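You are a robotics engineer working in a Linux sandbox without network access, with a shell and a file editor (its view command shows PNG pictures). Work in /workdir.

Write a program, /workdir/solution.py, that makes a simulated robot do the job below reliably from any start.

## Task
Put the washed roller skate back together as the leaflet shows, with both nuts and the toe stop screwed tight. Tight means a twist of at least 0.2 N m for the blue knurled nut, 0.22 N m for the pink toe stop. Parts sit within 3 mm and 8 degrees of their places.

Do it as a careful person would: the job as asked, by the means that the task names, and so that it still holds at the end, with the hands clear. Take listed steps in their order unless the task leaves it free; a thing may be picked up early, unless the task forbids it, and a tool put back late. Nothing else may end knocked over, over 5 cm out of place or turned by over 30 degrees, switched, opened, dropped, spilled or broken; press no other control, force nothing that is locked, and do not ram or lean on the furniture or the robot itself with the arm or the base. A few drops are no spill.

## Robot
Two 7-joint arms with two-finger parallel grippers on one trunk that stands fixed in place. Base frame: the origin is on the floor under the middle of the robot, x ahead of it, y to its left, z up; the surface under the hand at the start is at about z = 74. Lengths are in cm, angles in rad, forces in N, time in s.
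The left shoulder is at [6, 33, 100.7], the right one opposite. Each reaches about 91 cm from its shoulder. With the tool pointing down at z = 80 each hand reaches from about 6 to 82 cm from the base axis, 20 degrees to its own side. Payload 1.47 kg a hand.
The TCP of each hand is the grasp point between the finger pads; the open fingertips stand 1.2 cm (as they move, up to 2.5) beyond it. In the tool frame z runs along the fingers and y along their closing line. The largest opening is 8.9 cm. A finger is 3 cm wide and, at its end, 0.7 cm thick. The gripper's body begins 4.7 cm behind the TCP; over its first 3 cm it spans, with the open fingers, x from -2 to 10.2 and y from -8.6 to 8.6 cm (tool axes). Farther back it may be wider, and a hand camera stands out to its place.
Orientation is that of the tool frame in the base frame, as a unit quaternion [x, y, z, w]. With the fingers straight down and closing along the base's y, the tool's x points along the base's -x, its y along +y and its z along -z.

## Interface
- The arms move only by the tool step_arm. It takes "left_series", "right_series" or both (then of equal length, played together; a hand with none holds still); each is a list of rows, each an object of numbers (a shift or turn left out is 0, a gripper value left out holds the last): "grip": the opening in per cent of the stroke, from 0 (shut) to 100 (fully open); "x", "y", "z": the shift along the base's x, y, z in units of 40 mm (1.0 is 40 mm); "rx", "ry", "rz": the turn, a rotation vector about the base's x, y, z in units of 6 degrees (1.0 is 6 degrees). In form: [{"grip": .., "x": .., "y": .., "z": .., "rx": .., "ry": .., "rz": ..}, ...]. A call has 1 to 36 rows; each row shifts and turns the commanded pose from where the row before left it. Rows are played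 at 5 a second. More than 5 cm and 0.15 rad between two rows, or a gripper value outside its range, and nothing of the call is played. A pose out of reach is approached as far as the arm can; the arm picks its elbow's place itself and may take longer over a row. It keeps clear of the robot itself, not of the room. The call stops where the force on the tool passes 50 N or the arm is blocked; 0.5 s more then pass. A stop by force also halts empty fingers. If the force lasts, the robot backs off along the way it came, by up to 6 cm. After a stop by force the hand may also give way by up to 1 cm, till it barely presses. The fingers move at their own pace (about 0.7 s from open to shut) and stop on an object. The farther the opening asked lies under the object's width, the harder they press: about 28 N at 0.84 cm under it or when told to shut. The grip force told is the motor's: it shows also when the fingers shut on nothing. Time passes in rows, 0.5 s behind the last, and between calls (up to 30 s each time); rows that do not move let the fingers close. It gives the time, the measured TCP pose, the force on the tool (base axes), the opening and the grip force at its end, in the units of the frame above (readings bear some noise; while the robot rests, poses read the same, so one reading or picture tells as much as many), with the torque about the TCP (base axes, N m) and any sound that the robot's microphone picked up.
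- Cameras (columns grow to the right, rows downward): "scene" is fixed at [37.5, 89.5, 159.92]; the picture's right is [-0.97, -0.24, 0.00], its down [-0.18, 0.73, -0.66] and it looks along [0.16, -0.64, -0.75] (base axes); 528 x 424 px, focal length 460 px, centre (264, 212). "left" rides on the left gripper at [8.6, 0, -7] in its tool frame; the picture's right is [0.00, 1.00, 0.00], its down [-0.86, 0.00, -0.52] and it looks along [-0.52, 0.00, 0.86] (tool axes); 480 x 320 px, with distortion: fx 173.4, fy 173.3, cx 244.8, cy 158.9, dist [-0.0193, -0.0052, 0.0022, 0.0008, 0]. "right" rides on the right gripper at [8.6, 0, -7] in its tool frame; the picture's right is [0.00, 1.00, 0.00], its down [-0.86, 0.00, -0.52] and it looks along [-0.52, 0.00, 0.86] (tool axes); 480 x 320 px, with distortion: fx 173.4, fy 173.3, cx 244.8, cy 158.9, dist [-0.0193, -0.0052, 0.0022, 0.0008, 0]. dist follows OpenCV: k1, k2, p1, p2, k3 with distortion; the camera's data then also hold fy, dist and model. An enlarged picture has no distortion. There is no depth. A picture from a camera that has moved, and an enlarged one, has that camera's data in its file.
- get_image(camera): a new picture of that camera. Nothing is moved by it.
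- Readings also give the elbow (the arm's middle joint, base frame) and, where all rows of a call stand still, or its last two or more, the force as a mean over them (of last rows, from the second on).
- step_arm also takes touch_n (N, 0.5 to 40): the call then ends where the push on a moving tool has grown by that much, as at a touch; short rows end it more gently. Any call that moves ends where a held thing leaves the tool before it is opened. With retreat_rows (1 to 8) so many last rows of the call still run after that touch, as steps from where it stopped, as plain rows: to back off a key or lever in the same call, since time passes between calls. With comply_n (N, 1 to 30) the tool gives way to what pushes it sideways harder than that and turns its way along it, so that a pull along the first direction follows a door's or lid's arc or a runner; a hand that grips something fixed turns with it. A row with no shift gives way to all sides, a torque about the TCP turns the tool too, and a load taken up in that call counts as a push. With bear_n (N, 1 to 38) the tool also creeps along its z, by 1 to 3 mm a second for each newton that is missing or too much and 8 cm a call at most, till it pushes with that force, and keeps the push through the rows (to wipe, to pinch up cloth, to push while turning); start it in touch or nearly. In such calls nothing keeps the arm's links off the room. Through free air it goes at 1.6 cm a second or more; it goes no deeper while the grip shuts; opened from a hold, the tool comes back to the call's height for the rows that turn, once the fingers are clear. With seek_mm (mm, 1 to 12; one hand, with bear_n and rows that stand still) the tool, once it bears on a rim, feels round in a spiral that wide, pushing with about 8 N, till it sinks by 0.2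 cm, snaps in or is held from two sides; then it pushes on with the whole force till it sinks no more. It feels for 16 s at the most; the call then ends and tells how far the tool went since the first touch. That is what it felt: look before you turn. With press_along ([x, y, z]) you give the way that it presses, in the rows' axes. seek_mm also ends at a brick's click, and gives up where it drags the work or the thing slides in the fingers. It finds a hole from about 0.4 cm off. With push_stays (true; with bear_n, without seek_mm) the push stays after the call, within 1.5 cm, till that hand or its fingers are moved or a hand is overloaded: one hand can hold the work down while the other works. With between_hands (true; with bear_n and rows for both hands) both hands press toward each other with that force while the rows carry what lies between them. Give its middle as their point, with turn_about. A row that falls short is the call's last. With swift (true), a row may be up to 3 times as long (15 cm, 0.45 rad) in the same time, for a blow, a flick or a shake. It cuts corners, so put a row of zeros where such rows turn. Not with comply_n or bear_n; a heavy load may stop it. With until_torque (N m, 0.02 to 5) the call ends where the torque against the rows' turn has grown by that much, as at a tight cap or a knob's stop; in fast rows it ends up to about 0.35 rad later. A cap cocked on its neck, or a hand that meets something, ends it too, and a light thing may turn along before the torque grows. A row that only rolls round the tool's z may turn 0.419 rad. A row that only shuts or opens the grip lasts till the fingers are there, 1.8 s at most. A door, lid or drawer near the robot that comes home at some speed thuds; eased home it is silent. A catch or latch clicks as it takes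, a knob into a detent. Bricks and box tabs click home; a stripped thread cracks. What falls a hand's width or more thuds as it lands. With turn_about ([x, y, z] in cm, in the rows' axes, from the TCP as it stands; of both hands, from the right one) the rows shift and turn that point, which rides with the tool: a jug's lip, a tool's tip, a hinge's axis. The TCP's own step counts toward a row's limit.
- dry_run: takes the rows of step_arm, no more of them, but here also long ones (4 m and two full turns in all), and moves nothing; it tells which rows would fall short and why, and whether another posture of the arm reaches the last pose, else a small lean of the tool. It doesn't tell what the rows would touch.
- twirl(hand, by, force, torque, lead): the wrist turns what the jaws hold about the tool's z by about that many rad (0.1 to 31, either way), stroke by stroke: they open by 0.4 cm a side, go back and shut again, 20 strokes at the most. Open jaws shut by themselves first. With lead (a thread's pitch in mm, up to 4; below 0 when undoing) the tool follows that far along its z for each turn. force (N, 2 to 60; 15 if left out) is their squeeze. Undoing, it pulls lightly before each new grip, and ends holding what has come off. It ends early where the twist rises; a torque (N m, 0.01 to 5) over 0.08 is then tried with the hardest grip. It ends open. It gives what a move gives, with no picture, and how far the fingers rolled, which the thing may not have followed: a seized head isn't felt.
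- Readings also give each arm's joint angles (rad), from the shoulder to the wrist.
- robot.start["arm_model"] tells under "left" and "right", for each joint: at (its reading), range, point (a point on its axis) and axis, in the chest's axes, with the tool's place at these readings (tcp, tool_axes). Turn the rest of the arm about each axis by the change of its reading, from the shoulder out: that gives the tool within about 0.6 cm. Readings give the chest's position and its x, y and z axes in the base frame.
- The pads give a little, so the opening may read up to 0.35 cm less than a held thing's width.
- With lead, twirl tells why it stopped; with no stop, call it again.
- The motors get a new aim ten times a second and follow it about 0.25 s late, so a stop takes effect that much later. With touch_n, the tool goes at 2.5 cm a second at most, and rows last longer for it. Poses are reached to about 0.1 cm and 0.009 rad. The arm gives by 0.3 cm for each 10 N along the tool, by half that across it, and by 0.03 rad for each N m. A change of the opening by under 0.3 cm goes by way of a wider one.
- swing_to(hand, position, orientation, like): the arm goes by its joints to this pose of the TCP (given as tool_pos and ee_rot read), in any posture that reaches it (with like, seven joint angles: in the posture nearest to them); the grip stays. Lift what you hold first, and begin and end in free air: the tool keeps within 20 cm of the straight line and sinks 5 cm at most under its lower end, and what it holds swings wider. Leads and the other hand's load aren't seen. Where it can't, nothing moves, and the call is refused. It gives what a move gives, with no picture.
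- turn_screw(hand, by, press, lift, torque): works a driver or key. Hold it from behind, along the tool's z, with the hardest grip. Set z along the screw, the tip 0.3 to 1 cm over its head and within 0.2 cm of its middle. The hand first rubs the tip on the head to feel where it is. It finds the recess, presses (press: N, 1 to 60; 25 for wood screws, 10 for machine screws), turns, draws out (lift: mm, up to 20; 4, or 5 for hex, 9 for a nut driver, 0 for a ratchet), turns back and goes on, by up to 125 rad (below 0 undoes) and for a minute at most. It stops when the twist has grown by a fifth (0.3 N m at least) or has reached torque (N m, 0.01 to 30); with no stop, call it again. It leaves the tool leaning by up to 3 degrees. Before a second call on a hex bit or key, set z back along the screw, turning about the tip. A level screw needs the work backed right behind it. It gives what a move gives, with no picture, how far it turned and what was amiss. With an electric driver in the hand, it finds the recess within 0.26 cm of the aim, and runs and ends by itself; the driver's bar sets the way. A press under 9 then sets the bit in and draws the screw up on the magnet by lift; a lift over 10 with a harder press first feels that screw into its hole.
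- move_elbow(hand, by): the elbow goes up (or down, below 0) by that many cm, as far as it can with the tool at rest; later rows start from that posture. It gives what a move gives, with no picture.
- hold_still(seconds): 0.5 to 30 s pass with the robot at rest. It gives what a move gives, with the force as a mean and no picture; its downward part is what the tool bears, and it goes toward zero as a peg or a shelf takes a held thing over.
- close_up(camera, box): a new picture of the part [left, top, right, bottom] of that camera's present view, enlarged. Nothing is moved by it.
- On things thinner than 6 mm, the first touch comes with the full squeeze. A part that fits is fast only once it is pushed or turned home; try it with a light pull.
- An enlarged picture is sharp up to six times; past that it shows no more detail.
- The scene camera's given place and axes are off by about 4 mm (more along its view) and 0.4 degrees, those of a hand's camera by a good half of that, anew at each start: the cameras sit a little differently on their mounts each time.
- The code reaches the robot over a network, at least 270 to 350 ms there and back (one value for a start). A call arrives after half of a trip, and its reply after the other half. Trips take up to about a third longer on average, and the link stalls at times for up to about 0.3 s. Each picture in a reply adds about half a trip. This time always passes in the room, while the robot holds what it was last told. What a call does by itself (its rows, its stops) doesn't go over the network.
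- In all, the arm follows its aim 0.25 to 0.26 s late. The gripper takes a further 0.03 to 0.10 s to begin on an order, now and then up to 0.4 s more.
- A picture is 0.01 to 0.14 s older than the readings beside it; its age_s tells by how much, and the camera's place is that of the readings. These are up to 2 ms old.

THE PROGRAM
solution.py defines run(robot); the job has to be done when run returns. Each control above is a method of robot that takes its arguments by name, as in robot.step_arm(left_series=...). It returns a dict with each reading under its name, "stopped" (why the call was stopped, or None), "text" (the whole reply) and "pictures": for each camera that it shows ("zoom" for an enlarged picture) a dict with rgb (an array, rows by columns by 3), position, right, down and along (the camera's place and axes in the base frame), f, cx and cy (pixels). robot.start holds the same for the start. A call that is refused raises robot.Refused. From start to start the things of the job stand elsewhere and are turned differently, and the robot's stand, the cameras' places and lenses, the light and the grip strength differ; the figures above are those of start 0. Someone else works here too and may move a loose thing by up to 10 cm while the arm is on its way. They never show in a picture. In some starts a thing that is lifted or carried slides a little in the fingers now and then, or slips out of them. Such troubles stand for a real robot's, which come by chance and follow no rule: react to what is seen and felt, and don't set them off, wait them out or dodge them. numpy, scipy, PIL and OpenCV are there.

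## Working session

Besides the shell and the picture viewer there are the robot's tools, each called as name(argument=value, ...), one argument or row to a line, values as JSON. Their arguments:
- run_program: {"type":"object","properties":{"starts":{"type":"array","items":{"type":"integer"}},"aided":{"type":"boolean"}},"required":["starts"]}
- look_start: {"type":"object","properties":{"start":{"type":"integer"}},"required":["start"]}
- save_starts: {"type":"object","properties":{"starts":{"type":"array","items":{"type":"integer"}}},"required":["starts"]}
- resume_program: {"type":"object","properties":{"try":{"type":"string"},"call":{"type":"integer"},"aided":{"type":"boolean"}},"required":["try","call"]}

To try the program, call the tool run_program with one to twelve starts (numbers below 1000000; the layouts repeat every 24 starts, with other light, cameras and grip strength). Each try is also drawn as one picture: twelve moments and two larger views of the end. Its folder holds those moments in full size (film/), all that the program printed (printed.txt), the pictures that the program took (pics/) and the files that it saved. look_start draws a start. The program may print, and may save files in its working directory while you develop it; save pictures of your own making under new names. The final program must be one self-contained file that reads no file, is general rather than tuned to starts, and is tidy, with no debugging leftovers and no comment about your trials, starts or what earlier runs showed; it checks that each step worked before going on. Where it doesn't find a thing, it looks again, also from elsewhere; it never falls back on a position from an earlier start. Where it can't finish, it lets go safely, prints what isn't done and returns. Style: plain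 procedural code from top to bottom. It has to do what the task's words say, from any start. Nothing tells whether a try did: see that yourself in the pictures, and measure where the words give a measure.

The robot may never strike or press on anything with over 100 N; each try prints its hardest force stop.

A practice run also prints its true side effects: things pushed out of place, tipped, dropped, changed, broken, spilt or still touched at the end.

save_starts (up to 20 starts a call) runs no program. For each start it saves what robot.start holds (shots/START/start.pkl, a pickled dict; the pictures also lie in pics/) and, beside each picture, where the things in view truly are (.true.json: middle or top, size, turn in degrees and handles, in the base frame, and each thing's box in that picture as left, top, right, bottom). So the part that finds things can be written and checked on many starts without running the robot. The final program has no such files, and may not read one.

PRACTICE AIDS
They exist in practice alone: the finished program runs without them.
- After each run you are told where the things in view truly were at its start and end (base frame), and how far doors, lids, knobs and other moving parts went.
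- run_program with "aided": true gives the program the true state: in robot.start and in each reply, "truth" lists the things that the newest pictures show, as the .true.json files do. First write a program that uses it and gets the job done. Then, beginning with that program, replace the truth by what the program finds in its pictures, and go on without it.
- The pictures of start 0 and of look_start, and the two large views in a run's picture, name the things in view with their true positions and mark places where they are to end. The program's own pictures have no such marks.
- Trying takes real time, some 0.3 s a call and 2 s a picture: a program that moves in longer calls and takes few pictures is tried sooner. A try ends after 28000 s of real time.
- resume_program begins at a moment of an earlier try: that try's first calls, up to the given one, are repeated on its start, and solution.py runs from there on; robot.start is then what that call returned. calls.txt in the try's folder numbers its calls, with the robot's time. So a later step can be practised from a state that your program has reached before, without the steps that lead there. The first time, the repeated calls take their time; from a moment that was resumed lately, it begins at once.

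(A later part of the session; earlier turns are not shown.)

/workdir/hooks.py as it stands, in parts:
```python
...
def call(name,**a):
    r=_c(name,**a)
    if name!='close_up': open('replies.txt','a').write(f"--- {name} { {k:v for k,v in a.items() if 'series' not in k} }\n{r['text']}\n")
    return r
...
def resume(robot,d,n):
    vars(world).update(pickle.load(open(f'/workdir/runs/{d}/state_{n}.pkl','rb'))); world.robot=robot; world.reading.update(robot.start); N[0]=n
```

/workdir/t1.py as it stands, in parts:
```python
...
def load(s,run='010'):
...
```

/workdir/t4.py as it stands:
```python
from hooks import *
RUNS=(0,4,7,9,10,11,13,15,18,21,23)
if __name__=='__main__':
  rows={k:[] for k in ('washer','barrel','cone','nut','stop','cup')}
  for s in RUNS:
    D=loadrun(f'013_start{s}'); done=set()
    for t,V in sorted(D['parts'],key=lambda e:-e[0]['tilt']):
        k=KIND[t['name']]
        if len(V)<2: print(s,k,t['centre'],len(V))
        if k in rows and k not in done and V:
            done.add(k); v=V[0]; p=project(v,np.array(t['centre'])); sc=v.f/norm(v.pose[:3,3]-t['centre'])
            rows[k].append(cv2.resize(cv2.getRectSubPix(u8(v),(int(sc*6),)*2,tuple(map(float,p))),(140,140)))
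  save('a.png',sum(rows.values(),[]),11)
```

```bash
cd /workdir && cat src/70_act.py src/80_steps.py src/90_run.py; cat dbg.py
```

```text
# ---------------------------------------------------------------- handling the parts

def note(*words):
    pass


def force_on(hand):
    return np.array(world.reading[hand + "_contact_force"])


def feel_to(hand, goal, force, step=0.3):
    """Moves slowly toward a pose; says if it met something."""
    return bool(glide(hand, goal, step, touch_n=force))


def carry(hand, kind, held):
    """Makes the path planning aware of what the hand holds."""
    pieces = blocks_of(kind, held) if kind else []
    world.load[hand] = np.array([[*item.pose[:3, 3], item.half.max()] for item in pieces]).reshape(-1, 4)


def holding(hand, kind):
    return -0.6 < width_of(hand) - thickness(kind) < 0.3


def in_hand(hand, kind, held):
    """Looks at the part in the fingers; gives its pose in the tool frame."""
    if not holding(hand, kind):
        raise Trouble("the %s is not between the fingers" % kind)
    view = look(hand, (tool_of(hand) @ held)[:3, 3], size_of(kind))
    pose = view.tool @ held
    across, closing, along = view.tool[:3, :3].T
    ways = np.array([[*across, 0, 0, 0], [*closing, 0, 0, 0], [*along, 0, 0, 0], [0, 0, 0, *closing / 2]])
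    free, merit = best_fit(kind, [pose], [view], ALL_WAYS if kind == "truck" else ways, 0.4)
    flat, agreement = best_fit(kind, [pose], [view], ways[:2], 0.15)
    view.marks = [(kind, free)]
    note("in hand", kind, (inv(view.tool) @ free)[:3, 3] - held[:3, 3], np.degrees(rotvec_of(inv(view.tool) @ free @ inv(held))).round(1), round(merit, 2),
         "flat", (inv(view.tool) @ flat)[:2, 3] - held[:2, 3], round(agreement, 2))
    if merit < 0.3:
        raise Trouble("the %s cannot be made out between the fingers" % kind)
    return inv(view.tool) @ (flat if agreement > merit - 0.15 and kind != "truck" else free)


def pick(part, plan):
    """Takes a part up; gives its pose in the tool frame."""
    hand, kind = plan.hand, part.kind
    park(other(hand))
    travel(hand, plan.tool @ shift(z=-plan.back), thickness(kind) + plan.spare)
    try:
        for back in (1.5, 0.0):
            view = look(hand, part.pose[:3, 3], size_of(kind))
            seen, merit = best_fit(kind, [part.pose], [view], ALL_WAYS[:2], 0.4)
            view.marks = [(kind, seen)]
            note("hover", seen[:2, 3] - part.pose[:2, 3], round(merit, 2))
            if merit < 0.25:
                raise Trouble("the %s is no longer where it was" % kind)
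            plan.tool, part.pose = seen @ inv(part.pose) @ plan.tool, seen
            if feel_to(hand, plan.tool @ shift(z=-back), 4, 0.4):
                note("touched", tool_of(hand)[:3, 3] - plan.tool[:3, 3], force_on(hand))
                if norm(tool_of(hand)[:3, 3] - plan.tool[:3, 3]) > 0.3:
                    raise Trouble("the fingers met something beside the %s" % kind)
                glide(hand, shift(z=0.15) @ tool_of(hand))
        view = look(hand, part.pose[:3, 3], size_of(kind))
        held = inv(view.tool) @ plan.tool @ plan.held
        note("at grip", held[:3, 3] - plan.held[:3, 3])
        held[1, 3] = plan.held[1, 3]
        set_grip(hand, 0)
        note("gripped", width_of(hand), world.reading[hand + "_grip_force"], force_on(hand))
        if not holding(hand, kind):
            raise Trouble("the fingers missed the %s" % kind)
    except Trouble:
        set_grip(hand, thickness(kind) + plan.spare)
        glide(hand, plan.tool @ shift(z=-plan.back), 1.5)
        raise
    lifted = shift(z=1.0) @ tool_of(hand)
    follow(hand, line(tool_of(hand), lifted, 0.5) + line(lifted, lifted @ shift(z=-plan.back), 1.2)[1:])
    forget(part)
    carry(hand, kind, held)
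    return in_hand(hand, kind, held)


def let_go(hand, kind, rise):
    set_grip(hand, thickness(kind) + 0.7)
    carry(hand, None, None)
    glide(hand, shift(z=rise) @ tool_of(hand), 1.0)


def put_down(part, plan, held):
    hand, kind = plan.hand, part.kind
    tool = plan.end @ plan.held @ inv(held)
    travel(hand, shift(z=3.0) @ tool)
    touched = feel_to(hand, shift(z=-0.2) @ tool, 3)
    note("put down", touched, tool_of(hand)[:3, 3] - tool[:3, 3], force_on(hand))
    part.pose, part.exact = tool_of(hand) @ held, False
    world.parts.append(part)
    let_go(hand, kind, 4.0)


def entry_of(kind):
    """The point of a part that first meets its pin or socket."""
    return RING_TOP - 0.6 * EZ if kind == "truck" else -half_height(kind) * EZ


def line_up(hand, kind, held, goal):
    """Brings the part in the fingers to a pose in free air, as seen by the camera."""
    for _ in range(7):
        held = in_hand(hand, kind, held)
        pose = tool_of(hand) @ held
        miss = place(goal, entry_of(kind)) - place(pose, entry_of(kind))
        turn = rotvec_of(goal @ inv(pose)) * [1, 1, kind == "truck"]
        note("line up", miss, np.degrees(turn).round(1))
        if norm(miss[:2]) < 0.05 and abs(miss[2]) < 0.3 and norm(turn) < 0.02:
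            break
        arm = place(pose, entry_of(kind)) - tool_of(hand)[:3, 3]
        glide(hand, nudged(tool_of(hand), np.r_[miss + arm - place(spin(turn), arm), turn]))
    return held


def mount(part, plan, held):
    hand, kind = plan.hand, part.kind
    goal = plan.end @ plan.held
    rise = rise_for(kind, goal)
    travel(hand, shift(z=rise + 1.0) @ goal @ inv(held))
    held = line_up(hand, kind, held, shift(z=rise + 0.6) @ goal)

    def height():
        return (tool_of(hand) @ held)[2, 3] - goal[2, 3]

    for _ in range(4):
        touched = feel_to(hand, shift(z=-height() - 0.6) @ tool_of(hand), 6, 0.2)
        note("down", touched, round(height(), 2), (tool_of(hand) @ held)[:2, 3] - goal[:2, 3], force_on(hand))
        if height() < (1.3 if kind in THREADED else 0.2):
            break
        reply = call("step_arm", **{hand + "_series": [row()] * 3}, bear_n=8, seek_mm=3, press_along=[0, 0, -1])
        note("seek", round(height(), 2), (tool_of(hand) @ held)[:2, 3] - goal[:2, 3], reply["text"].split("clock")[0], reply["stopped"])
        if kind == "cup":
            break
    if kind in THREADED:
        for _ in range(4):
            reply = call("twirl", hand=hand, by=31, force=25, torque=0.3, lead=1.5)
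            note("twirl", round(height(), 2), reply["text"].split("clock")[0], reply["stopped"])
            if reply["stopped"] or height() < 0.1:
                break
    let_go(hand, kind, rise + 1)
    view = look(hand, goal[:3, 3], size_of(kind))
    pose, merit = best_fit(kind, [goal], [view], ALL_WAYS[2:3], 0.3)
    view.marks = [(kind, pose)]
    note("mounted", pose[:3, 3] - goal[:3, 3], round(merit, 2))
    part.pose = goal
    world.mounted.append(part)
# ---------------------------------------------------------------- the job

def on_kingpins(z):
    return [shift(KINGPIN_X, 0, z), shift(-KINGPIN_X, 0, z)]


# The leaflet's steps: a name, the kind of part, and its places in the skate's frame.
STEPS = [("lower washers", "washer", [shift(STUD_X, 0, 0.2)] + on_kingpins(0.2)),
         ("toe stop", "stop", [shift(STUD_X, 0, 1.75)]),
         ("pivot cups", "cup", [shift(SOCKET_X, 0, 0.1), shift(-SOCKET_X, 0, 0.1)]),
         ("yellow cushions", "barrel", on_kingpins(1.0)),
         ("trucks", "truck", [spin(half * EZ) @ shift(KINGPIN_X, 0, 2.2) @ shift(*-RING_TOP)
                              for half in (0, np.pi)]),
         ("red cushions", "cone", on_kingpins(2.75)),
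         ("upper washers", "washer", on_kingpins(3.5)),
         ("nuts", "nut", on_kingpins(4.6))]


def learn_the_place():
    stations = tour([(45, 30), (72, 23), (72, -17), (45, -20)])
    if not find_furniture(stations):
        raise Trouble("the skate was not found")
    for hand in HANDS[::-1]:
        if not calibrate(hand):
            raise Trouble("the skate was not made out from close by")
    for view in sum(stations, []):
        view.pose = view.tool @ world.mount[view.hand]
    find_furniture(stations)
    world.skate = world.skate_for["left"]
    world.parts = sightings(stations)


def next_part(kind):
    for _ in range(8):
        known = [part for part in world.parts if part.kind == kind]
        if not known:
            raise Trouble("no %s was found" % kind)
        part = max(known, key=lambda part: part.weight)
        inspect(part.pose[:3, 3])
        if part.kind == kind and any(part is other_part for other_part in world.parts):
            return part


def open_places(goals):
    return [goal for goal in goals
            if all(norm((world.skate @ goal - part.pose)[:3, 3]) > 0.3 for part in world.mounted)]


def move_one(kind, goals):
    part = next_part(kind)
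    plan = plan_move(part, goals)
    note("PLAN", kind, part.pose[:3, 3], round(np.degrees(tilt_of(part.pose))), plan and (plan.hand, round(np.degrees(plan.lean)), plan.held[:3, 3], plan.spare, plan.back, round(plan.merit, 1), (plan.end @ plan.held)[:3, 3]))
    held = pick(part, plan)
    if plan.goal is None:
        put_down(part, plan, held)
        part.weight = 9
    else:
        mount(part, plan, held)


def do_step(kind, goals):
    failures = 0
    while open_places(goals):
        try:
            move_one(kind, open_places(goals))
        except Trouble as trouble:
            note("TROUBLE", trouble)
            failures += 1
            if failures > 1:
                raise
def begin(robot):
    start = robot.start
    world.robot, world.reading = robot, dict(start)
    world.chest = shift(*start["chest position"])
    world.chest[:3, :3] = np.array(start["chest axes"]).T
    world.arm = {hand: {key: np.array(value) for key, value in start["arm_model"][hand].items()}
                 for hand in HANDS}
    world.lens = {hand: start["pictures"][hand] for hand in HANDS}
    world.bias = {hand: np.zeros(3) for hand in HANDS}
    world.mount = {hand: CAMERA_MOUNT for hand in HANDS}
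    world.load = {hand: np.zeros((0, 4)) for hand in HANDS}
    world.tint = {hand: np.ones(3, np.float32) for hand in HANDS}
    world.skate_for = {}
    world.skate = world.leaflet = None
    world.boards, world.parts, world.mounted = [], [], []
import sys,pickle,time,json; sys.path.insert(0,'/workdir')
from lib import *
import lib
np.set_printoptions(precision=2,suppress=True,linewidth=160)
def u8(v): return np.ascontiguousarray(np.clip(v.rgb if hasattr(v,'rgb') else v,0,255).astype(np.uint8))
def save(name,ims,ncols=None,scale=1):
    if not isinstance(ims,list): ims=[ims]
    ims=[u8(i) for i in ims]; ims=[np.dstack([i]*3) if i.ndim==2 else i for i in ims]
    ncols=ncols or len(ims)
    h=max(i.shape[0] for i in ims); w=max(i.shape[1] for i in ims)
    R=(len(ims)+ncols-1)//ncols
    out=np.zeros((R*h,ncols*w,3),np.uint8)
    for k,i in enumerate(ims): out[k//ncols*h:k//ncols*h+i.shape[0],k%ncols*w:k%ncols*w+i.shape[1]]=i
    if scale!=1: out=cv2.resize(out,None,fx=scale,fy=scale,interpolation=cv2.INTER_AREA if scale<1 else cv2.INTER_CUBIC)
    cv2.imwrite(name if '/' in name else '/workdir/v/'+name,out[...,::-1])
def over(view,items,img=None,col=(0,255,0)):
    img=u8(view) if img is None else img
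    for kind,pose in items:
        _,px,_=drawn(kind,pose,view)
        for p in px:
            x,y=np.round(p).astype(int)
            if 0<=x<img.shape[1] and 0<=y<img.shape[0]: img[y,x]=col
    return img
def text(img,s,at=(4,14),col=(255,255,0),sc=.45):
    cv2.putText(img,s,(int(at[0]),int(at[1])),0,sc,(0,0,0),3); cv2.putText(img,s,(int(at[0]),int(at[1])),0,sc,col,1); return img
def f32(V):
    for v in V: v.rgb=v.rgb.astype(np.float32)
    return V
def loadrun(d):
    D=pickle.load(open(f'/workdir/runs/{d}/data.pkl','rb'))
    def fix(o):
        if isinstance(o,(list,tuple)): [fix(i) for i in o]
        elif isinstance(o,dict): [fix(i) for i in o.values()]
        elif hasattr(o,'rgb'): o.rgb=o.rgb.astype(np.float32)
    fix(D); vars(world).update(D['world']); return D
def top(im): return np.ascontiguousarray(u8(im).swapaxes(0,1)[::-1,::-1])
```

```bash
cd /workdir && ls runs | tail -20; grep -A12 -- '--- twirl' runs/015_start4/replies.txt | cut -c1-400 | tail -8; echo; awk '/--- twirl/{f=1;c=0} f{c++; if(c>14 && c<26) print; if(c>=26) f=0}' runs/015_start4/replies.txt | cut -c1-600; echo ======; awk '/--- twirl/{f=1;c=0} f{c++; if(c>17 && c<24) print; if(c>=26) f=0}' runs/015_start1/replies.txt | cut -c1-600
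```

```text
010_start6
011_start0
011_start6
012_start1
012_start6
013_start0
013_start10
013_start11
013_start13
013_start15
013_start18
013_start21
013_start23
013_start3
013_start4
013_start7
013_start9
014_start4
015_start1
015_start4
left_mean force: [-0.01, 0.1, -0.02]
left_wrist_torque: [0.02, -0.01, -0.01]
left_gripper_width: 8.86
left_grip_force: 0.1
left_joint angles: [-0.215, -0.632, -0.387, 2.112, -0.22, 1.625, 0.255]
left_elbow: [-7.48, 31.84, 127.03]
right_tool_pos: [57.93, -12.86, 93.03]
right_ee_rot: [-0.383, 0.924, -0.007, 0.014]

right_mean force: [0.01, -0.08, 0.01]
right_wrist_torque: [-0.01, -0.02, 0.0]
right_gripper_width: 5.52
right_grip_force: 0.1
right_joint angles: [0.429, 0.298, -0.061, 1.775, 0.003, 1.04, 2.726]
right_elbow: [18.41, -27.52, 127.22]
chest position: [-0.0, 0.02, 100.69]
chest axes: [[1.0, 0.0, 0.0], [0.0, 1.0, 0.0], [0.0, 0.0, 1.0]]
stops so far: 1, the hardest at 71 N
fingers rolled: 18.326
strokes: 7
======
right_grip_force: 0.1
right_joint angles: [0.731, 0.574, -0.185, 1.363, 0.099, 1.201, 2.642]
right_elbow: [21.55, -20.17, 122.42]
chest position: [-0.0, -0.01, 100.7]
chest axes: [[1.0, 0.0, 0.0], [0.0, 1.0, 0.0], [0.0, 0.0, 1.0]]
fingers rolled: 18.326
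```

```bash
cd /workdir && grep -E 'PLAN|TROUBLE|mounted|seek|twirl|touched|==|down' runs/015_start1/log.txt | cut -c1-170; echo; grep -E 'PLAN|TROUBLE|mounted|seek|twirl|touched|==|down' runs/015_start4/log.txt | cut -c1-170
```

```text
104 #49 == call 69 washer
120 #56 PLAN washer [50.98 -.16 76] 0 left 20 [-.00 -.00 2.24] 1.30 3.50 4.80 [58.03 2.12 89.1]
159 #63 down True 0.06 [.02 -.08] [-.40 -.60 .10]
162 #64 mounted [.00 .00 -.03] 0.62
162 #64 == call 97 washer
177 #69 PLAN washer [43.3 -18.6 76] 0 left 0 [.00 -.00 2.24] 1.30 3.50 5.00 [58.02 19.82 89.1]
222 #79 down True 0.29 [-.10 .02] [2.8 -.30 -1.6]
229 #79 seek 0.09 [-.08 .02]  stopped in row 3 (left hand): it sank and bears again, or is held from two sides; the commanded pose is now the measured one
231 #79 down True 0.09 [-.08 .02] [.20 -.80 .20]
234 #80 mounted [.00 .00 -.01] 0.50
234 #80 == call 133 washer
247 #85 PLAN washer [43.4 .04 76] 0 left 0 [.00 -.00 2.24] 1.30 3.50 5.00 [58.03 9.62 89.1]
286 #92 down True 0.29 [.02 -.05] [-.90 .40 1.2]
293 #92 seek 0.30 [-.05 .01]  stopped in row 3 (left hand): it sank and bears again, or is held from two sides; the commanded pose is now the measured one
294 #92 down True 0.30 [-.04 -.00] [-.30 .30 1]
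301 #92 seek 0.28 [-.18 .03]  stopped in row 3 (left hand): it sank and bears again, or is held from two sides; the commanded pose is now the measured one
303 #92 down True 0.28 [-.17 .03] [.70 .00 -.60]
320 #92 seek 0.29 [-.18 -.00]  None
322 #92 down True 0.29 [-.18 .00] [1.4 1.1 .50]
330 #92 seek 0.31 [-.06 .03]  stopped in row 3 (left hand): it sank and bears again, or is held from two sides; the commanded pose is now the measured one
333 #93 mounted [.00 .00 -.16] 0.43
333 #93 == call 168 stop
345 #96 PLAN stop [41.59 -38.52 75.35] 0 right 0 [.00 -.00 2.32] 1.30 3.50 5.50 [57.99 2.21 90.65]
373 #105 down True 0.48 [-.04 -.04] [-.70 .80 .70]
437 #105 twirl 0.06  None
440 #106 mounted [.00 .00 .06] 0.71
440 #106 == call 198 cup
450 #111 PLAN cup [77.78 -.52 74.95] 0 left -20 [.26 -.00 2.62] 1.30 3.50 4.70 [58.02 23.42 89]
485 #117 down True 1.00 [-.20 .22] [-.20 -.20 .80]
492 #117 seek 0.19 [.02 -.05]  stopped in row 3 (left hand): it sank and bears again, or is held from two sides; the commanded pose is now the measured one
494 #118 mounted [.00 .00 -.25] 0.59
494 #118 == call 224 cup
500 #121 PLAN cup [49.71 23.48 74.95] 0 right -10 [-.10 -.00 2.64] 1.30 3.50 4.50 [57.99 6.11 89]
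542 #130 down True 0.04 [-.06 -.06] [.50 .30 .30]
544 #131 mounted [.00 .00 -.10] 0.67
544 #131 == call 253 barrel
553 #134 PLAN barrel [71.78 -2.26 74.6] 0 right -10 [-.45 -.00 2.14] 1.30 3.50 4.60 [57.98 9.71 89.9]
574 #139 down True 4.16 [.15 -.04] [-.40 -.20 -.90]
581 #139 seek -0.36 [-.07 -.06]  stopped in row 3 (right hand): it sank and bears again, or is held from two sides; the commanded pose is now the measured one
582 #139 down False -0.37 [-.05 -.06] [.20 -.60 2.8]
586 #140 mounted [.00 .00 -.02] 0.47
586 #140 == call 275 barrel
594 #143 PLAN barrel [57.97 -30.08 74.6] 0 right -20 [-.90 -.00 2.14] 1.30 3.50 4.30 [57.96 19.91 89.9]
619 #149 down True 3.42 [-.04 -.11] [.00 -.10 -.30]
624 #149 seek 0.03 [.03 -.02]  stopped in row 3 (right hand): it sank and bears again, or is held from two sides; the commanded pose is now the measured one
626 #149 down True 0.03 [.05 .00] [.60 -.60 .30]
630 #150 mounted [.00 .00 -.14] 0.54
630 #150 == call 299 truck
643 #153 PLAN truck [57.83 57.94 77.11] 20 left 10 [-.00 -5.33 3.33] 1.30 3.50 6.20 [58.02 22.14 92.56]
681 #162 down True 0.08 [.03 -.03] [.10 .40 -2]
684 #163 mounted [.00 .00 -.06] 0.45
684 #163 == call 328 truck
692 #166 PLAN truck [45.92 39.44 78.12] 20 left 0 [.00 5.33 3.33] 1.30 3.50 6.30 [58.03 7.3 92.56]
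723 #175 down True 0.18 [-.03 .08] [-.50 .30 -.60]
726 #176 mounted [.00 .00 -.13] 0.44
726 #176 == call 356 cone
736 #179 PLAN cone [73.77 13.31 74.55] 0 left 0 [.90 -.00 2.19] 1.30 3.50 4.50 [58.03 9.62 91.65]
751 #182 TROUBLE the cone is not between the fingers
751 #182 == call 369 cone
766 #185 PLAN cone [51.69 -7.82 75.55] 0 left 0 [.90 -.00 2.19] 1.30 3.50 4.80 [58.03 9.62 91.65]
800 #193 down True 0.01 [-.02 -.12] [.20 1.1 .70]
803 #194 mounted [.00 .00 -.12] 0.37
803 #194 == call 397 cone
803 #194 TROUBLE no cone was found

109 #49 == call 69 washer
132 #56 PLAN washer [53.59 -36.08 76] 0 right 0 [.00 -.00 2.24] 1.30 3.50 5.50 [58.04 -12.78 89.1]
172 #67 down True -0.00 [.01 -.01] [-.70 .50 .20]
174 #68 mounted [.00 .00 -.01] 0.76
174 #68 == call 107 washer
182 #71 PLAN washer [53.56 -42.28 76] 0 right 0 [.00 -.00 2.24] 1.30 3.50 4.90 [58.03 4.92 89.1]
202 #75 TROUBLE the arm stopped on its way: stopped in row 14 (right hand): the force on the tool passed its limit at 71 N (the readings are from after the stop); the com
202 #75 == call 122 washer
210 #80 PLAN washer [53.55 -29.85 76] 0 right 0 [.00 -.00 2.24] 1.30 3.50 4.90 [58.03 4.92 89.1]
242 #85 down True -0.01 [.04 .03] [.20 -.40 .30]
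246 #86 mounted [.00 .00 -.03] 0.65
246 #86 == call 144 washer
254 #91 PLAN washer [53.58 -23.66 76] 0 right 0 [.00 -.00 2.24] 1.30 3.50 4.90 [58.03 -5.28 89.1]
287 #98 down True 0.09 [-.01 .00] [-.40 .00 .40]
290 #99 mounted [.00 .00 .10] 0.62
290 #99 == call 170 stop
300 #104 PLAN stop [66.78 -26.58 76.35] 0 right 0 [.00 -.00 2.32] 1.30 3.50 5.50 [58.04 -12.78 90.65]
326 #110 down True 0.45 [.02 -.01] [.40 .40 .10]
390 #110 twirl 0.05  None
393 #111 mounted [.00 .00 .05] 0.86
393 #111 == call 195 cup
409 #116 PLAN cup [47.18 4.55 74.95] 0 right 0 [.00 -.00 2.65] 1.30 3.50 5.30 [58.02 8.52 89]
443 #122 down True -0.02 [-.07 .05] [.50 -.20 .90]
445 #123 mounted [.00 .00 .02] 0.48
445 #123 == call 221 cup
460 #126 PLAN cup [45.19 13.68 74.95] 0 right 0 [.00 -.00 2.65] 1.30 3.50 5.30 [58.03 -8.88 89]
493 #132 down True 0.38 [-.03 .06] [.00 .30 .60]
499 #132 seek 0.30 [-.13 .01]  stopped in row 3 (right hand): it sank and bears again, or is held from two sides; the commanded pose is now the measured one
501 #133 mounted [.00 .00 .02] 0.24
501 #133 == call 246 barrel
510 #136 PLAN barrel [64.27 -40.17 75.6] 0 right 0 [.00 -.00 2.14] 1.30 3.50 4.90 [58.03 -5.28 89.9]
539 #142 down True -0.12 [-.02 .01] [-.30 -1.5 .10]
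542 #143 mounted [.00 .00 -.14] 0.59
542 #143 == call 268 barrel
549 #146 PLAN barrel [74.6 -9.56 74.6] 0 right -10 [-.45 -.00 2.14] 1.30 3.50 4.60 [58.03 4.92 89.9]
576 #152 down True 0.09 [.13 .03] [-.60 -.10 1]
580 #153 mounted [.00 .00 -.10] 0.37
580 #153 == call 290 truck
593 #156 PLAN truck [58.12 39.15 77.51] 8 left 0 [-.00 -5.33 3.33] 1.30 3.50 6.30 [57.97 7.3 92.56]
619 #162 down True 0.19 [.01 .01] [-1.2 .80 -1.8]
622 #163 mounted [.00 .00 -.09] 0.33
622 #163 == call 313 truck
636 #166 PLAN truck [42.68 -7.29 77.07] 20 right 0 [.00 5.33 3.33] 1.30 3.50 6.30 [58.03 -7.6 92.56]
669 #174 down True 0.14 [.01 .05] [.00 -.40 -.70]
672 #175 mounted [.00 .00 -.10] 0.32
672 #175 == call 340 cone
681 #178 PLAN cone [44.55 -22.59 74.55] 0 right 0 [.90 -.00 2.19] 1.30 3.50 4.80 [58.03 4.92 91.65]
710 #184 down True 0.01 [-.03 -.02] [.80 -.20 .60]
713 #185 mounted [.00 .00 .03] 0.44
713 #185 == call 362 cone
722 #188 PLAN cone [33.92 -46.14 74.55] 0 right 0 [-.90 -.00 2.19] 1.30 3.50 4.80 [58.03 -5.28 91.65]
749 #194 down True 0.04 [-.03 -.01] [.20 .10 .20]
752 #195 mounted [.00 .00 .01] 0.71
752 #195 == call 384 washer
762 #198 PLAN washer [61.08 -23.63 76] 0 right 0 [.90 -.00 2.24] 1.30 3.50 5.00 [58.03 4.92 92.4]
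800 #209 down True 1.78 [.22 -.77] [.00 -.20 1.1]
806 #209 seek 1.07 [.18 -.59]  stopped in row 3 (right hand): it sank and bears again, or is held from two sides; the commanded pose is now the measured one
808 #209 down True 1.08 [.17 -.55] [.30 -.30 .50]
814 #209 seek -0.66 [.05 -.98]  stopped in row 3 (right hand): it sank and bears again, or is held from two sides; the commanded pose is now the measured one
815 #209 down False -0.59 [.03 -.94] [-.50 -.60 .40]
818 #210 mounted [.00 .00 .42] 0.22
818 #210 == call 421 washer
818 #210 TROUBLE no washer was found
818 #210 == call 421 washer
818 #210 TROUBLE no washer was found
```

```bash
cd /workdir && grep -A32 -- '--- twirl' runs/015_start4/replies.txt | tail -9 | cut -c1-500; echo ...; grep -n -B22 -A3 '71 N (the' runs/015_start4/replies.txt | grep -vE 'left_|chest' | cut -c1-420 | head -40; sed -n '/call 107/,/call 122/p;/call 384/,/call 421/p' runs/015_start4/log.txt | cut -c1-150;  sed -n '/call 356/,/call 369/p' runs/015_start1/log.txt | cut -c1-150
```

```text
strokes: 7
--- step_arm {}
clock: 391.7
left_tool_pos: [27.1, 54.92, 111.9]
left_ee_rot: [0.921, 0.389, 0.0, 0.003]
left_contact_force: [0.2, -0.7, 0.4]
left_mean force: [-0.08, 0.13, 0.12]
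left_wrist_torque: [0.03, -0.03, 0.01]
left_gripper_width: 8.86
...
953---- step_arm {}
954-clock: 202.3
963-right_tool_pos: [57.08, -7.57, 96.26]
964-right_ee_rot: [0.997, 0.065, -0.026, 0.038]
965-right_contact_force: [-2.4, -3.9, -0.4]
966-right_wrist_torque: [-0.08, 0.02, 0.01]
967-right_gripper_width: 2.5
968-right_grip_force: 28.0
969-right_joint angles: [-0.075, 0.515, 0.737, 1.482, -0.384, 1.37, 0.576]
970-right_elbow: [23.95, -30.95, 124.28]
971-right joints allow a turn about the tool's z of: [2.618, -4.014]
974-stops so far: 1, the hardest at 71 N
975:stopped in row 14 (right hand): the force on the tool passed its limit at 71 N (the readings are from after the stop); the commanded pose is now the measured one
976---- step_arm {}
977-clock: 204.6
174 #68 == call 107 washer
182 #71 PLAN washer [53.56 -42.28 76] 0 right 0 [.00 -.00 2.24] 1.30 3.50 4.90 [58.03 4.92 89.1]
189 #72 hover [-.02 -.01] 0.87
192 #73 hover [.03 -.00] 0.85
194 #74 at grip [.02 -.03 -.02]
196 #74 gripped 2.50 28.00 [.70 .00 -.70]
198 #75 in hand washer [-.02 -.01 .02] [.00 -1 -.00] 0.88 flat [-.01 -.01] 0.88
202 #75 TROUBLE the arm stopped on its way: stopped in row 14 (right hand): the force on the tool passed its limit at 71 N (the readings are from afte
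202 #75 == call 122 washer
752 #195 == call 384 washer
762 #198 PLAN washer [61.08 -23.63 76] 0 right 0 [.90 -.00 2.24] 1.30 3.50 5.00 [58.03 4.92 92.4]
770 #199 hover [-.03 -.04] 0.85
774 #200 hover [.01 .00] 0.84
776 #201 at grip [-.05 .04 .10]
778 #201 gripped 2.48 27.90 [.20 .40 -.10]
780 #202 in hand washer [-.09 -.01 .09] [.00 -2.5 -.00] 0.86 flat [-.02 -.01] 0.84
785 #203 in hand washer [.15 .00 -.16] [.00 .50 -.00] 0.84 flat [.01 .00] 0.82
785 #203 line up [-.14 1.05 -.54] [-.10 .30 .00]
787 #204 in hand washer [.15 -.00 -.17] [-.00 .50 .00] 0.84 flat [.00 .00] 0.80
787 #204 line up [-.15 1.06 -.43] [-.10 .30 .00]
789 #205 in hand washer [.14 -.00 -.16] [.00 .30 -.00] 0.85 flat [-.00 -.00] 0.80
789 #205 line up [-.10 .92 -.44] [-.10 .30 .00]
791 #206 in hand washer [.15 -.00 -.17] [.00 .60 -.00] 0.84 flat [-.00 -.00] 0.81
791 #206 line up [-.08 .90 -.31] [-.10 .30 .00]
792 #207 in hand washer [.15 -.00 -.17] [.00 .50 -.00] 0.83 flat [.00 .00] 0.79
792 #207 line up [-.11 .84 -.31] [-.60 .30 .00]
794 #208 in hand washer [.14 -.00 -.16] [-.00 .40 .00] 0.84 flat [-.00 -.00] 0.79
794 #208 line up [-.10 .84 -.33] [-.60 .50 .00]
796 #209 in hand washer [.15 .00 -.17] [.00 .50 -.00] 0.85 flat [-.00 .00] 0.81
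796 #209 line up [-.23 .86 -.24] [-.60 .30 .00]
800 #209 down True 1.78 [.22 -.77] [.00 -.20 1.1]
806 #209 seek 1.07 [.18 -.59]  stopped in row 3 (right hand): it sank and bears again, or is held from two sides; the commanded pose is now the measur
808 #209 down True 1.08 [.17 -.55] [.30 -.30 .50]
814 #209 seek -0.66 [.05 -.98]  stopped in row 3 (right hand): it sank and bears again, or is held from two sides; the commanded pose is now the measu
815 #209 down False -0.59 [.03 -.94] [-.50 -.60 .40]
818 #210 mounted [.00 .00 .42] 0.22
818 #210 == call 421 washer
726 #176 == call 356 cone
736 #179 PLAN cone [73.77 13.31 74.55] 0 left 0 [.90 -.00 2.19] 1.30 3.50 4.50 [58.03 9.62 91.65]
743 #180 hover [-.10 -.04] 0.88
746 #181 hover [-.00 .02] 0.80
748 #182 at grip [-.10 -.07 .07]
750 #182 gripped 2.41 27.40 [-.50 .20 -.70]
751 #182 TROUBLE the cone is not between the fingers
751 #182 == call 369 cone
```

```bash
cd /workdir && grep -B1 -A27 -- '--- twirl' runs/015_start4/replies.txt | grep -vE '^left_' | cut -c1-700; python3 - <<'P'
import re
s=open('/workdir/runs/015_start4/replies.txt').read().split('--- ')
for b in s:
    m=re.search(r'clock: ([\d.]+)',b)
    if m and (194<float(m[1])<203 or 778<float(m[1])<790):
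        print(' | '.join(l for l in b.split('\n') if not l.startswith(('left_','chest','right_wrist','right_grip','right_elb')))[:520])
P
```

```text
stopped in row 10 (right hand): the force on the tool changed by as much as was asked; the commanded pose now lies on the row's line, as far along as the tool got
--- twirl {'hand': 'right', 'by': 31, 'force': 25, 'torque': 0.3, 'lead': 1.5}
clock: 390.4
right_tool_pos: [57.93, -12.86, 93.03]
right_ee_rot: [-0.383, 0.924, -0.007, 0.014]
right_contact_force: [-1.1, 0.4, -0.6]
right_mean force: [0.01, -0.08, 0.01]
right_wrist_torque: [-0.01, -0.02, 0.0]
right_gripper_width: 5.52
right_grip_force: 0.1
right_joint angles: [0.429, 0.298, -0.061, 1.775, 0.003, 1.04, 2.726]
right_elbow: [18.41, -27.52, 127.22]
chest position: [-0.0, 0.02, 100.69]
chest axes: [[1.0, 0.0, 0.0], [0.0, 1.0, 0.0], [0.0, 0.0, 1.0]]
stops so far: 1, the hardest at 71 N
fingers rolled: 18.326
strokes: 7
--- step_arm {}
clock: 391.7
step_arm {'touch_n': 4} | clock: 194.2 | right_tool_pos: [53.51, -42.32, 78.18] | right_ee_rot: [0.991, -0.131, 0.001, 0.001] | right_contact_force: [-0.5, 1.0, -0.5] | right_joint angles: [-0.702, 0.394, 0.51, 2.178, -0.325, 0.639, 0.3] | right joints allow a turn about the tool's z of: [3.665, -3.84] | 
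step_arm {} | clock: 196.3 | right_tool_pos: [53.53, -42.33, 78.21] | right_ee_rot: [0.991, -0.131, -0.003, 0.0] | right_contact_force: [0.7, 0.0, -0.7] | right_mean force: [-0.08, -0.05, 0.17] | right_joint angles: [-0.702, 0.4, 0.511, 2.169, -0.321, 0.649, 0.297] | right joints allow a turn about the tool's z of: [3.665, -3.84] | 
step_arm {} | clock: 198.2 | right_tool_pos: [53.52, -42.3, 82.74] | right_ee_rot: [0.991, -0.131, -0.003, 0.0] | right_contact_force: [-0.3, -0.8, -0.2] | right_joint angles: [-0.735, 0.293, 0.557, 2.155, -0.227, 0.754, 0.232] | right joints allow a turn about the tool's z of: [2.967, -3.84] | 
step_arm {} | clock: 202.3 | right_tool_pos: [57.08, -7.57, 96.26] | right_ee_rot: [0.997, 0.065, -0.026, 0.038] | right_contact_force: [-2.4, -3.9, -0.4] | right_joint angles: [-0.075, 0.515, 0.737, 1.482, -0.384, 1.37, 0.576] | right joints allow a turn about the tool's z of: [2.618, -4.014] | stops so far: 1, the hardest at 71 N | stopped in row 14 (right hand): the force on the tool passed its limit at 71 N (the readings are from after the stop); the commanded pose is now the measured one | 
step_arm {} | clock: 778.2 | right_tool_pos: [60.21, -23.88, 78.33] | right_ee_rot: [0.991, 0.132, -0.002, -0.001] | right_contact_force: [0.2, 0.4, -0.1] | right_mean force: [0.08, -0.28, 0.01] | right_joint angles: [2.546, -0.742, -2.271, 1.862, -0.723, 0.894, 0.365] | right joints allow a turn about the tool's z of: [2.967, -3.665] | stops so far: 1, the hardest at 71 N | 
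step_arm {} | clock: 780.2 | right_tool_pos: [60.24, -23.84, 82.76] | right_ee_rot: [0.991, 0.132, -0.002, -0.001] | right_contact_force: [-0.5, -0.2, -1.1] | right_joint angles: [2.496, -0.675, -2.19, 1.847, -0.66, 0.977, 0.33] | right joints allow a turn about the tool's z of: [2.967, -3.665] | stops so far: 1, the hardest at 71 N | 
step_arm {} | clock: 785.3 | right_tool_pos: [58.16, 2.99, 97.53] | right_ee_rot: [0.721, 0.693, 0.001, 0.001] | right_contact_force: [0.2, -0.2, -0.4] | right_joint angles: [3.065, -1.11, -1.609, 1.131, -1.136, 1.728, -0.45] | right hand out of reach, approached as far as the arm can: row 16 (row 16: joint 1 at its end (1 is at the shoulder); short by 1.0 cm and 0.052 rad) | right joints allow a turn about the tool's z of: [3.491, -2.618] | stops so far: 1, the hardest at 71 N | 
step_arm {} | clock: 787.1 | right_tool_pos: [58.11, 3.02, 97.43] | right_ee_rot: [0.721, 0.693, 0.001, 0.001] | right_contact_force: [0.2, 0.5, -0.1] | right_joint angles: [3.063, -1.11, -1.609, 1.136, -1.134, 1.726, -0.449] | right hand out of reach, approached as far as the arm can: row 1 (row 1: joint 1 at its end (1 is at the shoulder); short by 1.1 cm and 0.0 rad) | right joints allow a turn about the tool's z of: [3.491, -2.618] | stops so far: 1, the hardest at 71 N | 
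step_arm {} | clock: 788.9 | right_tool_pos: [58.06, 3.15, 97.41] | right_ee_rot: [0.721, 0.693, 0.001, 0.001] | right_contact_force: [-0.8, -0.7, -0.1] | right_joint angles: [3.067, -1.11, -1.611, 1.133, -1.134, 1.726, -0.447] | right hand out of reach, approached as far as the arm can: row 1 (row 1: joint 1 at its end (1 is at the shoulder); short by 1.1 cm and 0.0 rad) | right joints allow a turn about the tool's z of: [3.491, -2.618] | stops so far: 1, the hardest at 71 N | 
```

```bash
cd /workdir && grep -n -B2 -A4 twirl runs/015_start4/calls.txt | cut -c1-150; cat > solution.py <<'P'
import sys; sys.path.insert(0,'/workdir')
from hooks import *
def run(robot):
    resume(robot,'015_start4',195)
    for tq in (0.3,0.3,0.3,0.4):
        r=call('twirl',hand='right',by=31,force=25,torque=tq,lead=1.25)
        print({k:v for k,v in r.items() if not k.startswith(('left','chest','pictures','text','right_j','right_e'))}, r['text'].split('chest axes')[1][60:])
P
```

```text
190-190 322.7 s close_up
191-191 325.6 s step_arm
192:192 390.4 s twirl
193-193 391.7 s step_arm
194-194 393.3 s step_arm
195-195 393.7 s close_up
196-196 398.1 s step_arm
```

resume_program(
  try="015_start4",
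  call=192,
  aided=true,
)

```text
start 4: the program ran to its end; ended at 476 s after 4 calls; force stops 1, the hardest at 71 N; side effects: none; picture: runs/016_start4/film.png
truly, at the start (base frame, cm): brass washer middle [53.5, -23.7, 76.0], turned -90.0 degrees; brass washer middle [53.5, -29.9, 76.0], turned -90.0 degrees; brass washer middle [53.5, -36.1, 76.0], turned -90.0 degrees; brass washer middle [53.5, -42.3, 76.0], turned -90.0 degrees; brass washer middle [61.0, -23.7, 76.0], turned -90.0 degrees; pivot cup middle [45.1, 13.6, 74.9], turned 42.0 degrees; yellow barrel cushion middle [64.2, -40.2, 75.6], turned 90.0 degrees; red cone cushion middle [33.8, -46.1, 74.5], turned -50.0 degrees; wheeled truck middle [58.1, 38.6, 77.0], turned 101.0 degrees; pivot cup middle [47.2, 4.5, 74.9], turned 27.0 degrees; yellow barrel cushion middle [74.5, -9.6, 74.6], turned -112.0 degrees; red cone cushion middle [44.5, -22.6, 74.5], turned 77.0 degrees; wheeled truck middle [42.4, -7.4, 76.6], turned -2.0 degrees; blue knurled nut middle [85.2, -20.2, 74.9], turned 3.0 degrees; blue knurled nut middle [51.2, -15.4, 74.9], turned -10.0 degrees; pink toe stop middle [66.7, -26.6, 76.3], turned -15.0 degrees
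truly, at the end (base frame, cm): brass washer middle [57.9, -5.3, 89.1], turned -108.0 degrees; brass washer middle [58.0, 4.9, 89.1], turned -75.0 degrees; brass washer middle [58.1, -12.8, 89.1], turned -92.0 degrees; brass washer middle [56.3, -8.0, 88.8], turned -71.0 degrees; brass washer middle [61.0, -23.7, 76.0], turned -90.0 degrees; pivot cup middle [45.1, 13.6, 74.9], turned 42.0 degrees; yellow barrel cushion middle [64.2, -40.2, 75.6], turned 90.0 degrees; red cone cushion middle [33.8, -46.1, 74.5], turned -50.0 degrees; wheeled truck middle [58.1, 38.6, 77.0], turned 101.0 degrees; pivot cup middle [47.2, 4.5, 74.9], turned 27.0 degrees; yellow barrel cushion middle [74.5, -9.6, 74.6], turned -112.0 degrees; red cone cushion middle [44.5, -22.6, 74.5], turned 77.0 degrees; wheeled truck middle [42.4, -7.4, 76.6], turned -2.0 degrees; blue knurled nut middle [85.2, -20.2, 74.9], turned 3.0 degrees; blue knurled nut middle [51.2, -15.4, 74.9], turned -10.0 degrees; pink toe stop middle [58.0, -12.8, 90.7], turned -17.0 degrees
.15], 'right_wrist_torque': [0.02, 0.01, -0.01], 'right_gripper_width': 5.62, 'right_grip_force': 0.0, 'stops so far': '1, the hardest at 71 N', 'fingers rolled': 0.384, 'strokes': 2, 'truth': [{'name': 'brass washer', 'centre': [57.9, -5.3, 89.1], 'size': [2.6, 2.5, 0.4], 'yaw': -108.0, 'tilt': 0, 'foot_top_z': [88.9, 89.3]}, {'name': 'brass washer', 'centre': [58.0, 4.9, 89.1], 'size': [2.6, 2.5, 0.4], 'yaw': -75.0, 'tilt': 0, 'foot_top_z': [88.9, 89.3]}, {'name': 'brass washer', 'centre': [58.1, -12.8, 89.1], 'size': [2.6, 2.5, 0.4], 'yaw': -92.0, 'tilt': 0, 'foot_top_z': [88.9, 89.3]}, {'name': 'brass washer', 'centre': [56.3, -8.0, 88.8], 'size': [2.6, 2.5, 0.4], 'yaw': -71.0, 'tilt': 27, 'foot_top_z': [87.8, 89.8]}, {'name': 'brass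 washer', 'centre': [61.0, -23.7, 76.0], 'size': [2.6, 2.5, 0.4], 'yaw': -90.0, 'tilt': 0, 'foot_top_z': [75.8, 76.2]}, {'name': 'pivot cup', 'centre': [45.1, 13.6, 74.9], 'size': [1.4, 1.3, 1.9], 'yaw': 42.0, 'tilt': 0, 'foot_top_z': [74.0, 75.9]}, {'name': 'yellow barrel cushion', 'centre': [64.2, -40.2, 75.6], 'size': [2.5, 2.4, 1.2], 'yaw': 90.0, 'tilt': 0, 'foot_top_z': [75.0, 76.2]}, {'name': 'red cone cushion', 'centre': [33.8, -46.1, 74.5], 'size': [2.5, 2.4, 1.1], 'yaw': -50.0, 'tilt': 0, 'foot_top_z': [74.0, 75.1]}, {'name': 'wheeled truck', 'centre': [58.1, 38.6, 77.0], 'size': [6.4, 13.6, 6.4], 'yaw': 101.0, 'tilt': 7, 'foot_top_z': [73.2, 80.8]}, {'name': 'pivot cup', 'centre': [47.2, 4.5, 74.9], 'size': [1.4, 1.3, 1.9], 'yaw': 27.0, 'tilt': 0, 'foot_top_z': [74.0, 75.9]}, {'name': 'yellow barrel cushion', 'centre': [74.5, -9.6, 74.6], 'size': [2.5, 2.4, 1.2], 'yaw': -112.0, 'tilt': 0, 'foot_top_z': [74.0, 75.2]}, {'name': 'red cone cushion', 'centre': [44.5, -22.6, 74.5], 'size': [2.5, 2.4, 1.1], 'yaw': 77.0, 'tilt': 0, 'foot_top_z': [74.0, 75.1]}, {'name': 'wheeled truck', 'centre': [42.4, -7.4, 76.6], 'size': [6.4, 13.6, 6.4], 'yaw': -2.0, 'tilt': 19, 'foot_top_z': [72.1, 81.0]}, {'name': 'blue knurled nut', 'centre': [85.2, -20.2, 74.9], 'size': [2.5, 2.4, 1.8], 'yaw': 3.0, 'tilt': 0, 'foot_top_z': [74.0, 75.8]}, {'name': 'blue knurled nut', 'centre': [51.2, -15.4, 74.9], 'size': [2.5, 2.4, 1.8], 'yaw': -10.0, 'tilt': 0, 'foot_top_z': [74.0, 75.8]}, {'name': 'pink toe stop', 'centre': [58.0, -12.8, 90.7], 'size': [3.8, 3.6, 2.7], 'yaw': -17.0, 'tilt': 0, 'foot_top_z': [89.3, 92.0]}]} so far: 1, the hardest at 71 N
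fingers rolled: 0.384
strokes: 2
stopped: the twist at the wrist rose to the torque asked for
```

```bash
cd /workdir && grep -E '^(---|clock|right_tool_pos|right_wrist_t|right_gripper|fingers|strokes|stopped|sound|heard)' runs/016_start4/replies.txt | tr '\n' ' ' | sed 's/---/\n/g' | cut -c1-400; grep -hvE '^(left_|right_|chest|clock|---|stops so far)' runs/015_start*/replies.txt | sed -E 's/[0-9]+(\.[0-9]+)?/N/g' | sort | uniq -c | cut -c1-300
```

```text
 twirl {'hand': 'right', 'by': 31, 'force': 25, 'torque': 0.3, 'lead': 1.25} clock: 437.1 right_tool_pos: [57.92, -12.83, 92.86] right_wrist_torque: [0.02, -0.03, -0.01] right_gripper_width: 5.43 fingers rolled: 7.226 strokes: 5 stopped: the twist at the wrist rose to the torque asked for 
 twirl {'hand': 'right', 'by': 31, 'force': 25, 'torque': 0.3, 'lead': 1.25} clock: 449.4 right_tool_pos: [57.94, -12.82, 92.86] right_wrist_torque: [-0.01, -0.02, -0.02] right_gripper_width: 5.54 fingers rolled: 0.0 strokes: 2 stopped: the twist at the wrist rose to the torque asked for 
 twirl {'hand': 'right', 'by': 31, 'force': 25, 'torque': 0.3, 'lead': 1.25} clock: 461.8 right_tool_pos: [57.96, -12.8, 92.86] right_wrist_torque: [-0.01, -0.02, 0.03] right_gripper_width: 5.54 fingers rolled: 0.017 strokes: 2 stopped: the twist at the wrist rose to the torque asked for 
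 twirl {'hand': 'right', 'by': 31, 'force': 25, 'torque': 0.4, 'lead': 1.25} clock: 475.6 right_tool_pos: [57.96, -12.82, 92.85] right_wrist_torque: [0.02, 0.01, -0.01] right_gripper_width: 5.62 fingers rolled: 0.384 strokes: 2 stopped: the twist at the wrist rose to the torque asked for 
      2 fingers rolled: N
    152 left joints allow a turn about the tool's z of: [N, -N]
      8 right hand out of reach, approached as far as the arm can: row N (row N: joint N at its end (N is at the shoulder); short by N cm and N rad)
    258 right joints allow a turn about the tool's z of: [N, -N]
      5 stopped in row N (left hand): it sank and bears again, or is held from two sides; the commanded pose is now the measured one
     12 stopped in row N (left hand): the force on the tool changed by as much as was asked; the commanded pose now lies on the row's line, as far along as the tool got
      1 stopped in row N (left hand): the held thing left the tool; the commanded pose is now the measured one
      5 stopped in row N (right hand): it sank and bears again, or is held from two sides; the commanded pose is now the measured one
     18 stopped in row N (right hand): the force on the tool changed by as much as was asked; the commanded pose now lies on the row's line, as far along as the tool got
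      1 stopped in row N (right hand): the force on the tool passed its limit at N N (the readings are from after the stop); the commanded pose is now the measured one
      2 strokes: N
      3 the left tool went since the first touch: [-N, N, N]
      1 the left tool went since the first touch: [N, -N, -N]
      1 the left tool went since the first touch: [N, -N, N]
      1 the left tool went since the first touch: [N, N, N]
      3 the right tool went since the first touch: [-N, -N, -N]
      1 the right tool went since the first touch: [-N, N, -N]
      1 the right tool went since the first touch: [N, N, -N]
```

```bash
cd /workdir
cat t9.py; python3 - <<'P'
import json,glob
for s in range(24):
    f=glob.glob(f'/workdir/shots/{s}/**/*scene*.true.json',recursive=True)
    if not f: print(s,'none'); continue
    T={}
    for g in glob.glob(f'/workdir/shots/{s}/**/*.true.json',recursive=True):
        d=json.load(open(g)); d=d if isinstance(d,list) else d.get('things',d)
        for t in d: T[(t['name'],tuple(t.get('centre',t.get('top',[]))))]=t
    print(s,len(T),[(t['name'].split()[-2 if 'cushion' in t['name'] else -1],t['centre'],t['tilt']) for t in T.values() if 'truck' not in t['name'] and t.get('tilt',0)>2 or 'truck' in t['name'] and (t['centre'][0]>68 or t['tilt']>25)])
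P
```

```text
from hooks import *
from t4 import RUNS
rng=np.random.default_rng(0)
for s in RUNS[int(sys.argv[1])::2]:
    D=loadrun(f'013_start{s}'); world.parts=[]; world.mounted=[]; msg=[]; [setattr(v,"pose",v.tool@world.mount[v.hand]) for v in sum(D["stations"],[])]; sk=world.skate; find_furniture(D["stations"]); world.skate=sk; msg+=[world.leaflet.pose[:2,3]-t["centre"][:2] for t in D["truth"] if t["name"]=="leaflet"]
    for t,V in D['parts']:
        k=KIND[t['name']]; c=np.array(t['centre'])
        p=SimpleNamespace(kind=k,pose=shift(*(c[:2]+rng.normal(0,.4,2)),75.3),exact=False,weight=1)
        if k=='truck': p=min([f for f in sightings([[v] for v in V]) if f.kind=='truck'],key=lambda f:apart(f.pose,p.pose))
        ok=identify(p,V); world.parts.append(p)
        if not ok or p.kind!=k or abs(np.degrees(tilt_of(p.pose))-t['tilt'])>3 or (k!='truck' and norm(p.pose[:3,3]-c)>.2): msg.append(f'BAD {k} {c} {ok} {p.kind} {p.pose[:3,3]} {np.degrees(tilt_of(p.pose)):.0f}')
    t0=time.time()
    for name,kind,goals in STEPS:
        goals=list(goals); n=0
        while goals:
            part=[p for p in world.parts if p.kind==kind][0]; pl=plan_move(part,goals); n+=1
            if pl is None or n>7: msg.append(f'FAIL({kind} {part.pose[:3,3]} {np.degrees(tilt_of(part.pose)):.0f})'); g=goals[0]; n=0
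            else:
                if abs(pl.lean)>.4 or pl.goal is None: msg.append(f"{kind}:{pl.hand[0]}{np.degrees(pl.lean):.0f}"+('>rest' if pl.goal is None else ''))
                g=pl.goal
            if g is None:
                e=pl.end@pl.held
                part.pose=e if kind=='truck' else e@spin(np.pi*EX) if tilt_of(part.pose)>2.1 else e if tilt_of(e)>1 else resting(kind,np.eye(4),e[:2,3])
            else:
                goals=[x for x in goals if x is not g]; forget(part); part.pose=world.skate@g; world.mounted.append(part)
    print(s,round(time.time()-t0),*msg,flush=True)
0 16 [('truck', [51.7, 37.9, 77.0], 31), ('nut', [61.2, -20.6, 75.2], 53)]
1 16 [('nut', [51.1, -24.4, 75.2], 90)]
2 16 [('truck', [71.2, 27.5, 76.6], 19)]
3 16 [('barrel', [58.0, -25.4, 75.2], 90), ('truck', [72.5, 27.2, 76.6], 19)]
4 16 []
5 16 [('cone', [43.4, -9.7, 75.3], 51), ('barrel', [54.0, 0.8, 75.1], 33)]
6 14 [('truck', [70.4, 26.6, 77.6], 22), ('truck', [75.5, -13.3, 76.6], 19)]
7 16 [('truck', [76.4, 11.1, 76.6], 19), ('nut', [42.2, -16.1, 75.2], 90)]
8 16 [('barrel', [53.6, -29.6, 75.1], 34), ('nut', [47.9, -21.9, 75.2], 51)]
9 16 [('truck', [68.4, 24.8, 76.8], 14)]
10 16 [('stop', [44.2, -20.1, 75.7], 85)]
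11 15 [('cone', [52.3, 8.9, 75.2], 50)]
12 16 [('cone', [67.8, -15.1, 75.2], 44), ('truck', [69.2, 6.6, 76.6], 19)]
13 16 [('truck', [58.2, 50.0, 77.0], 31)]
14 16 [('nut', [37.6, 7.4, 75.2], 90)]
15 15 [('truck', [71.3, 13.5, 76.6], 19)]
16 16 []
17 15 [('truck', [54.9, 54.1, 77.0], 31)]
18 16 [('truck', [73.5, 57.9, 76.6], 19)]
19 16 [('truck', [83.9, 49.4, 76.6], 19)]
20 16 [('truck', [71.7, 44.7, 76.6], 19), ('barrel', [77.2, -12.5, 75.1], 30), ('truck', [48.9, 45.5, 77.0], 31), ('stop', [63.9, -26.8, 76.4], 3)]
21 16 [('truck', [69.2, 55.7, 76.6], 19), ('nut', [47.5, -21.1, 75.2], 90)]
22 16 [('truck', [46.9, 23.0, 77.0], 31)]
23 16 [('truck', [74.3, 28.8, 76.6], 19)]
```

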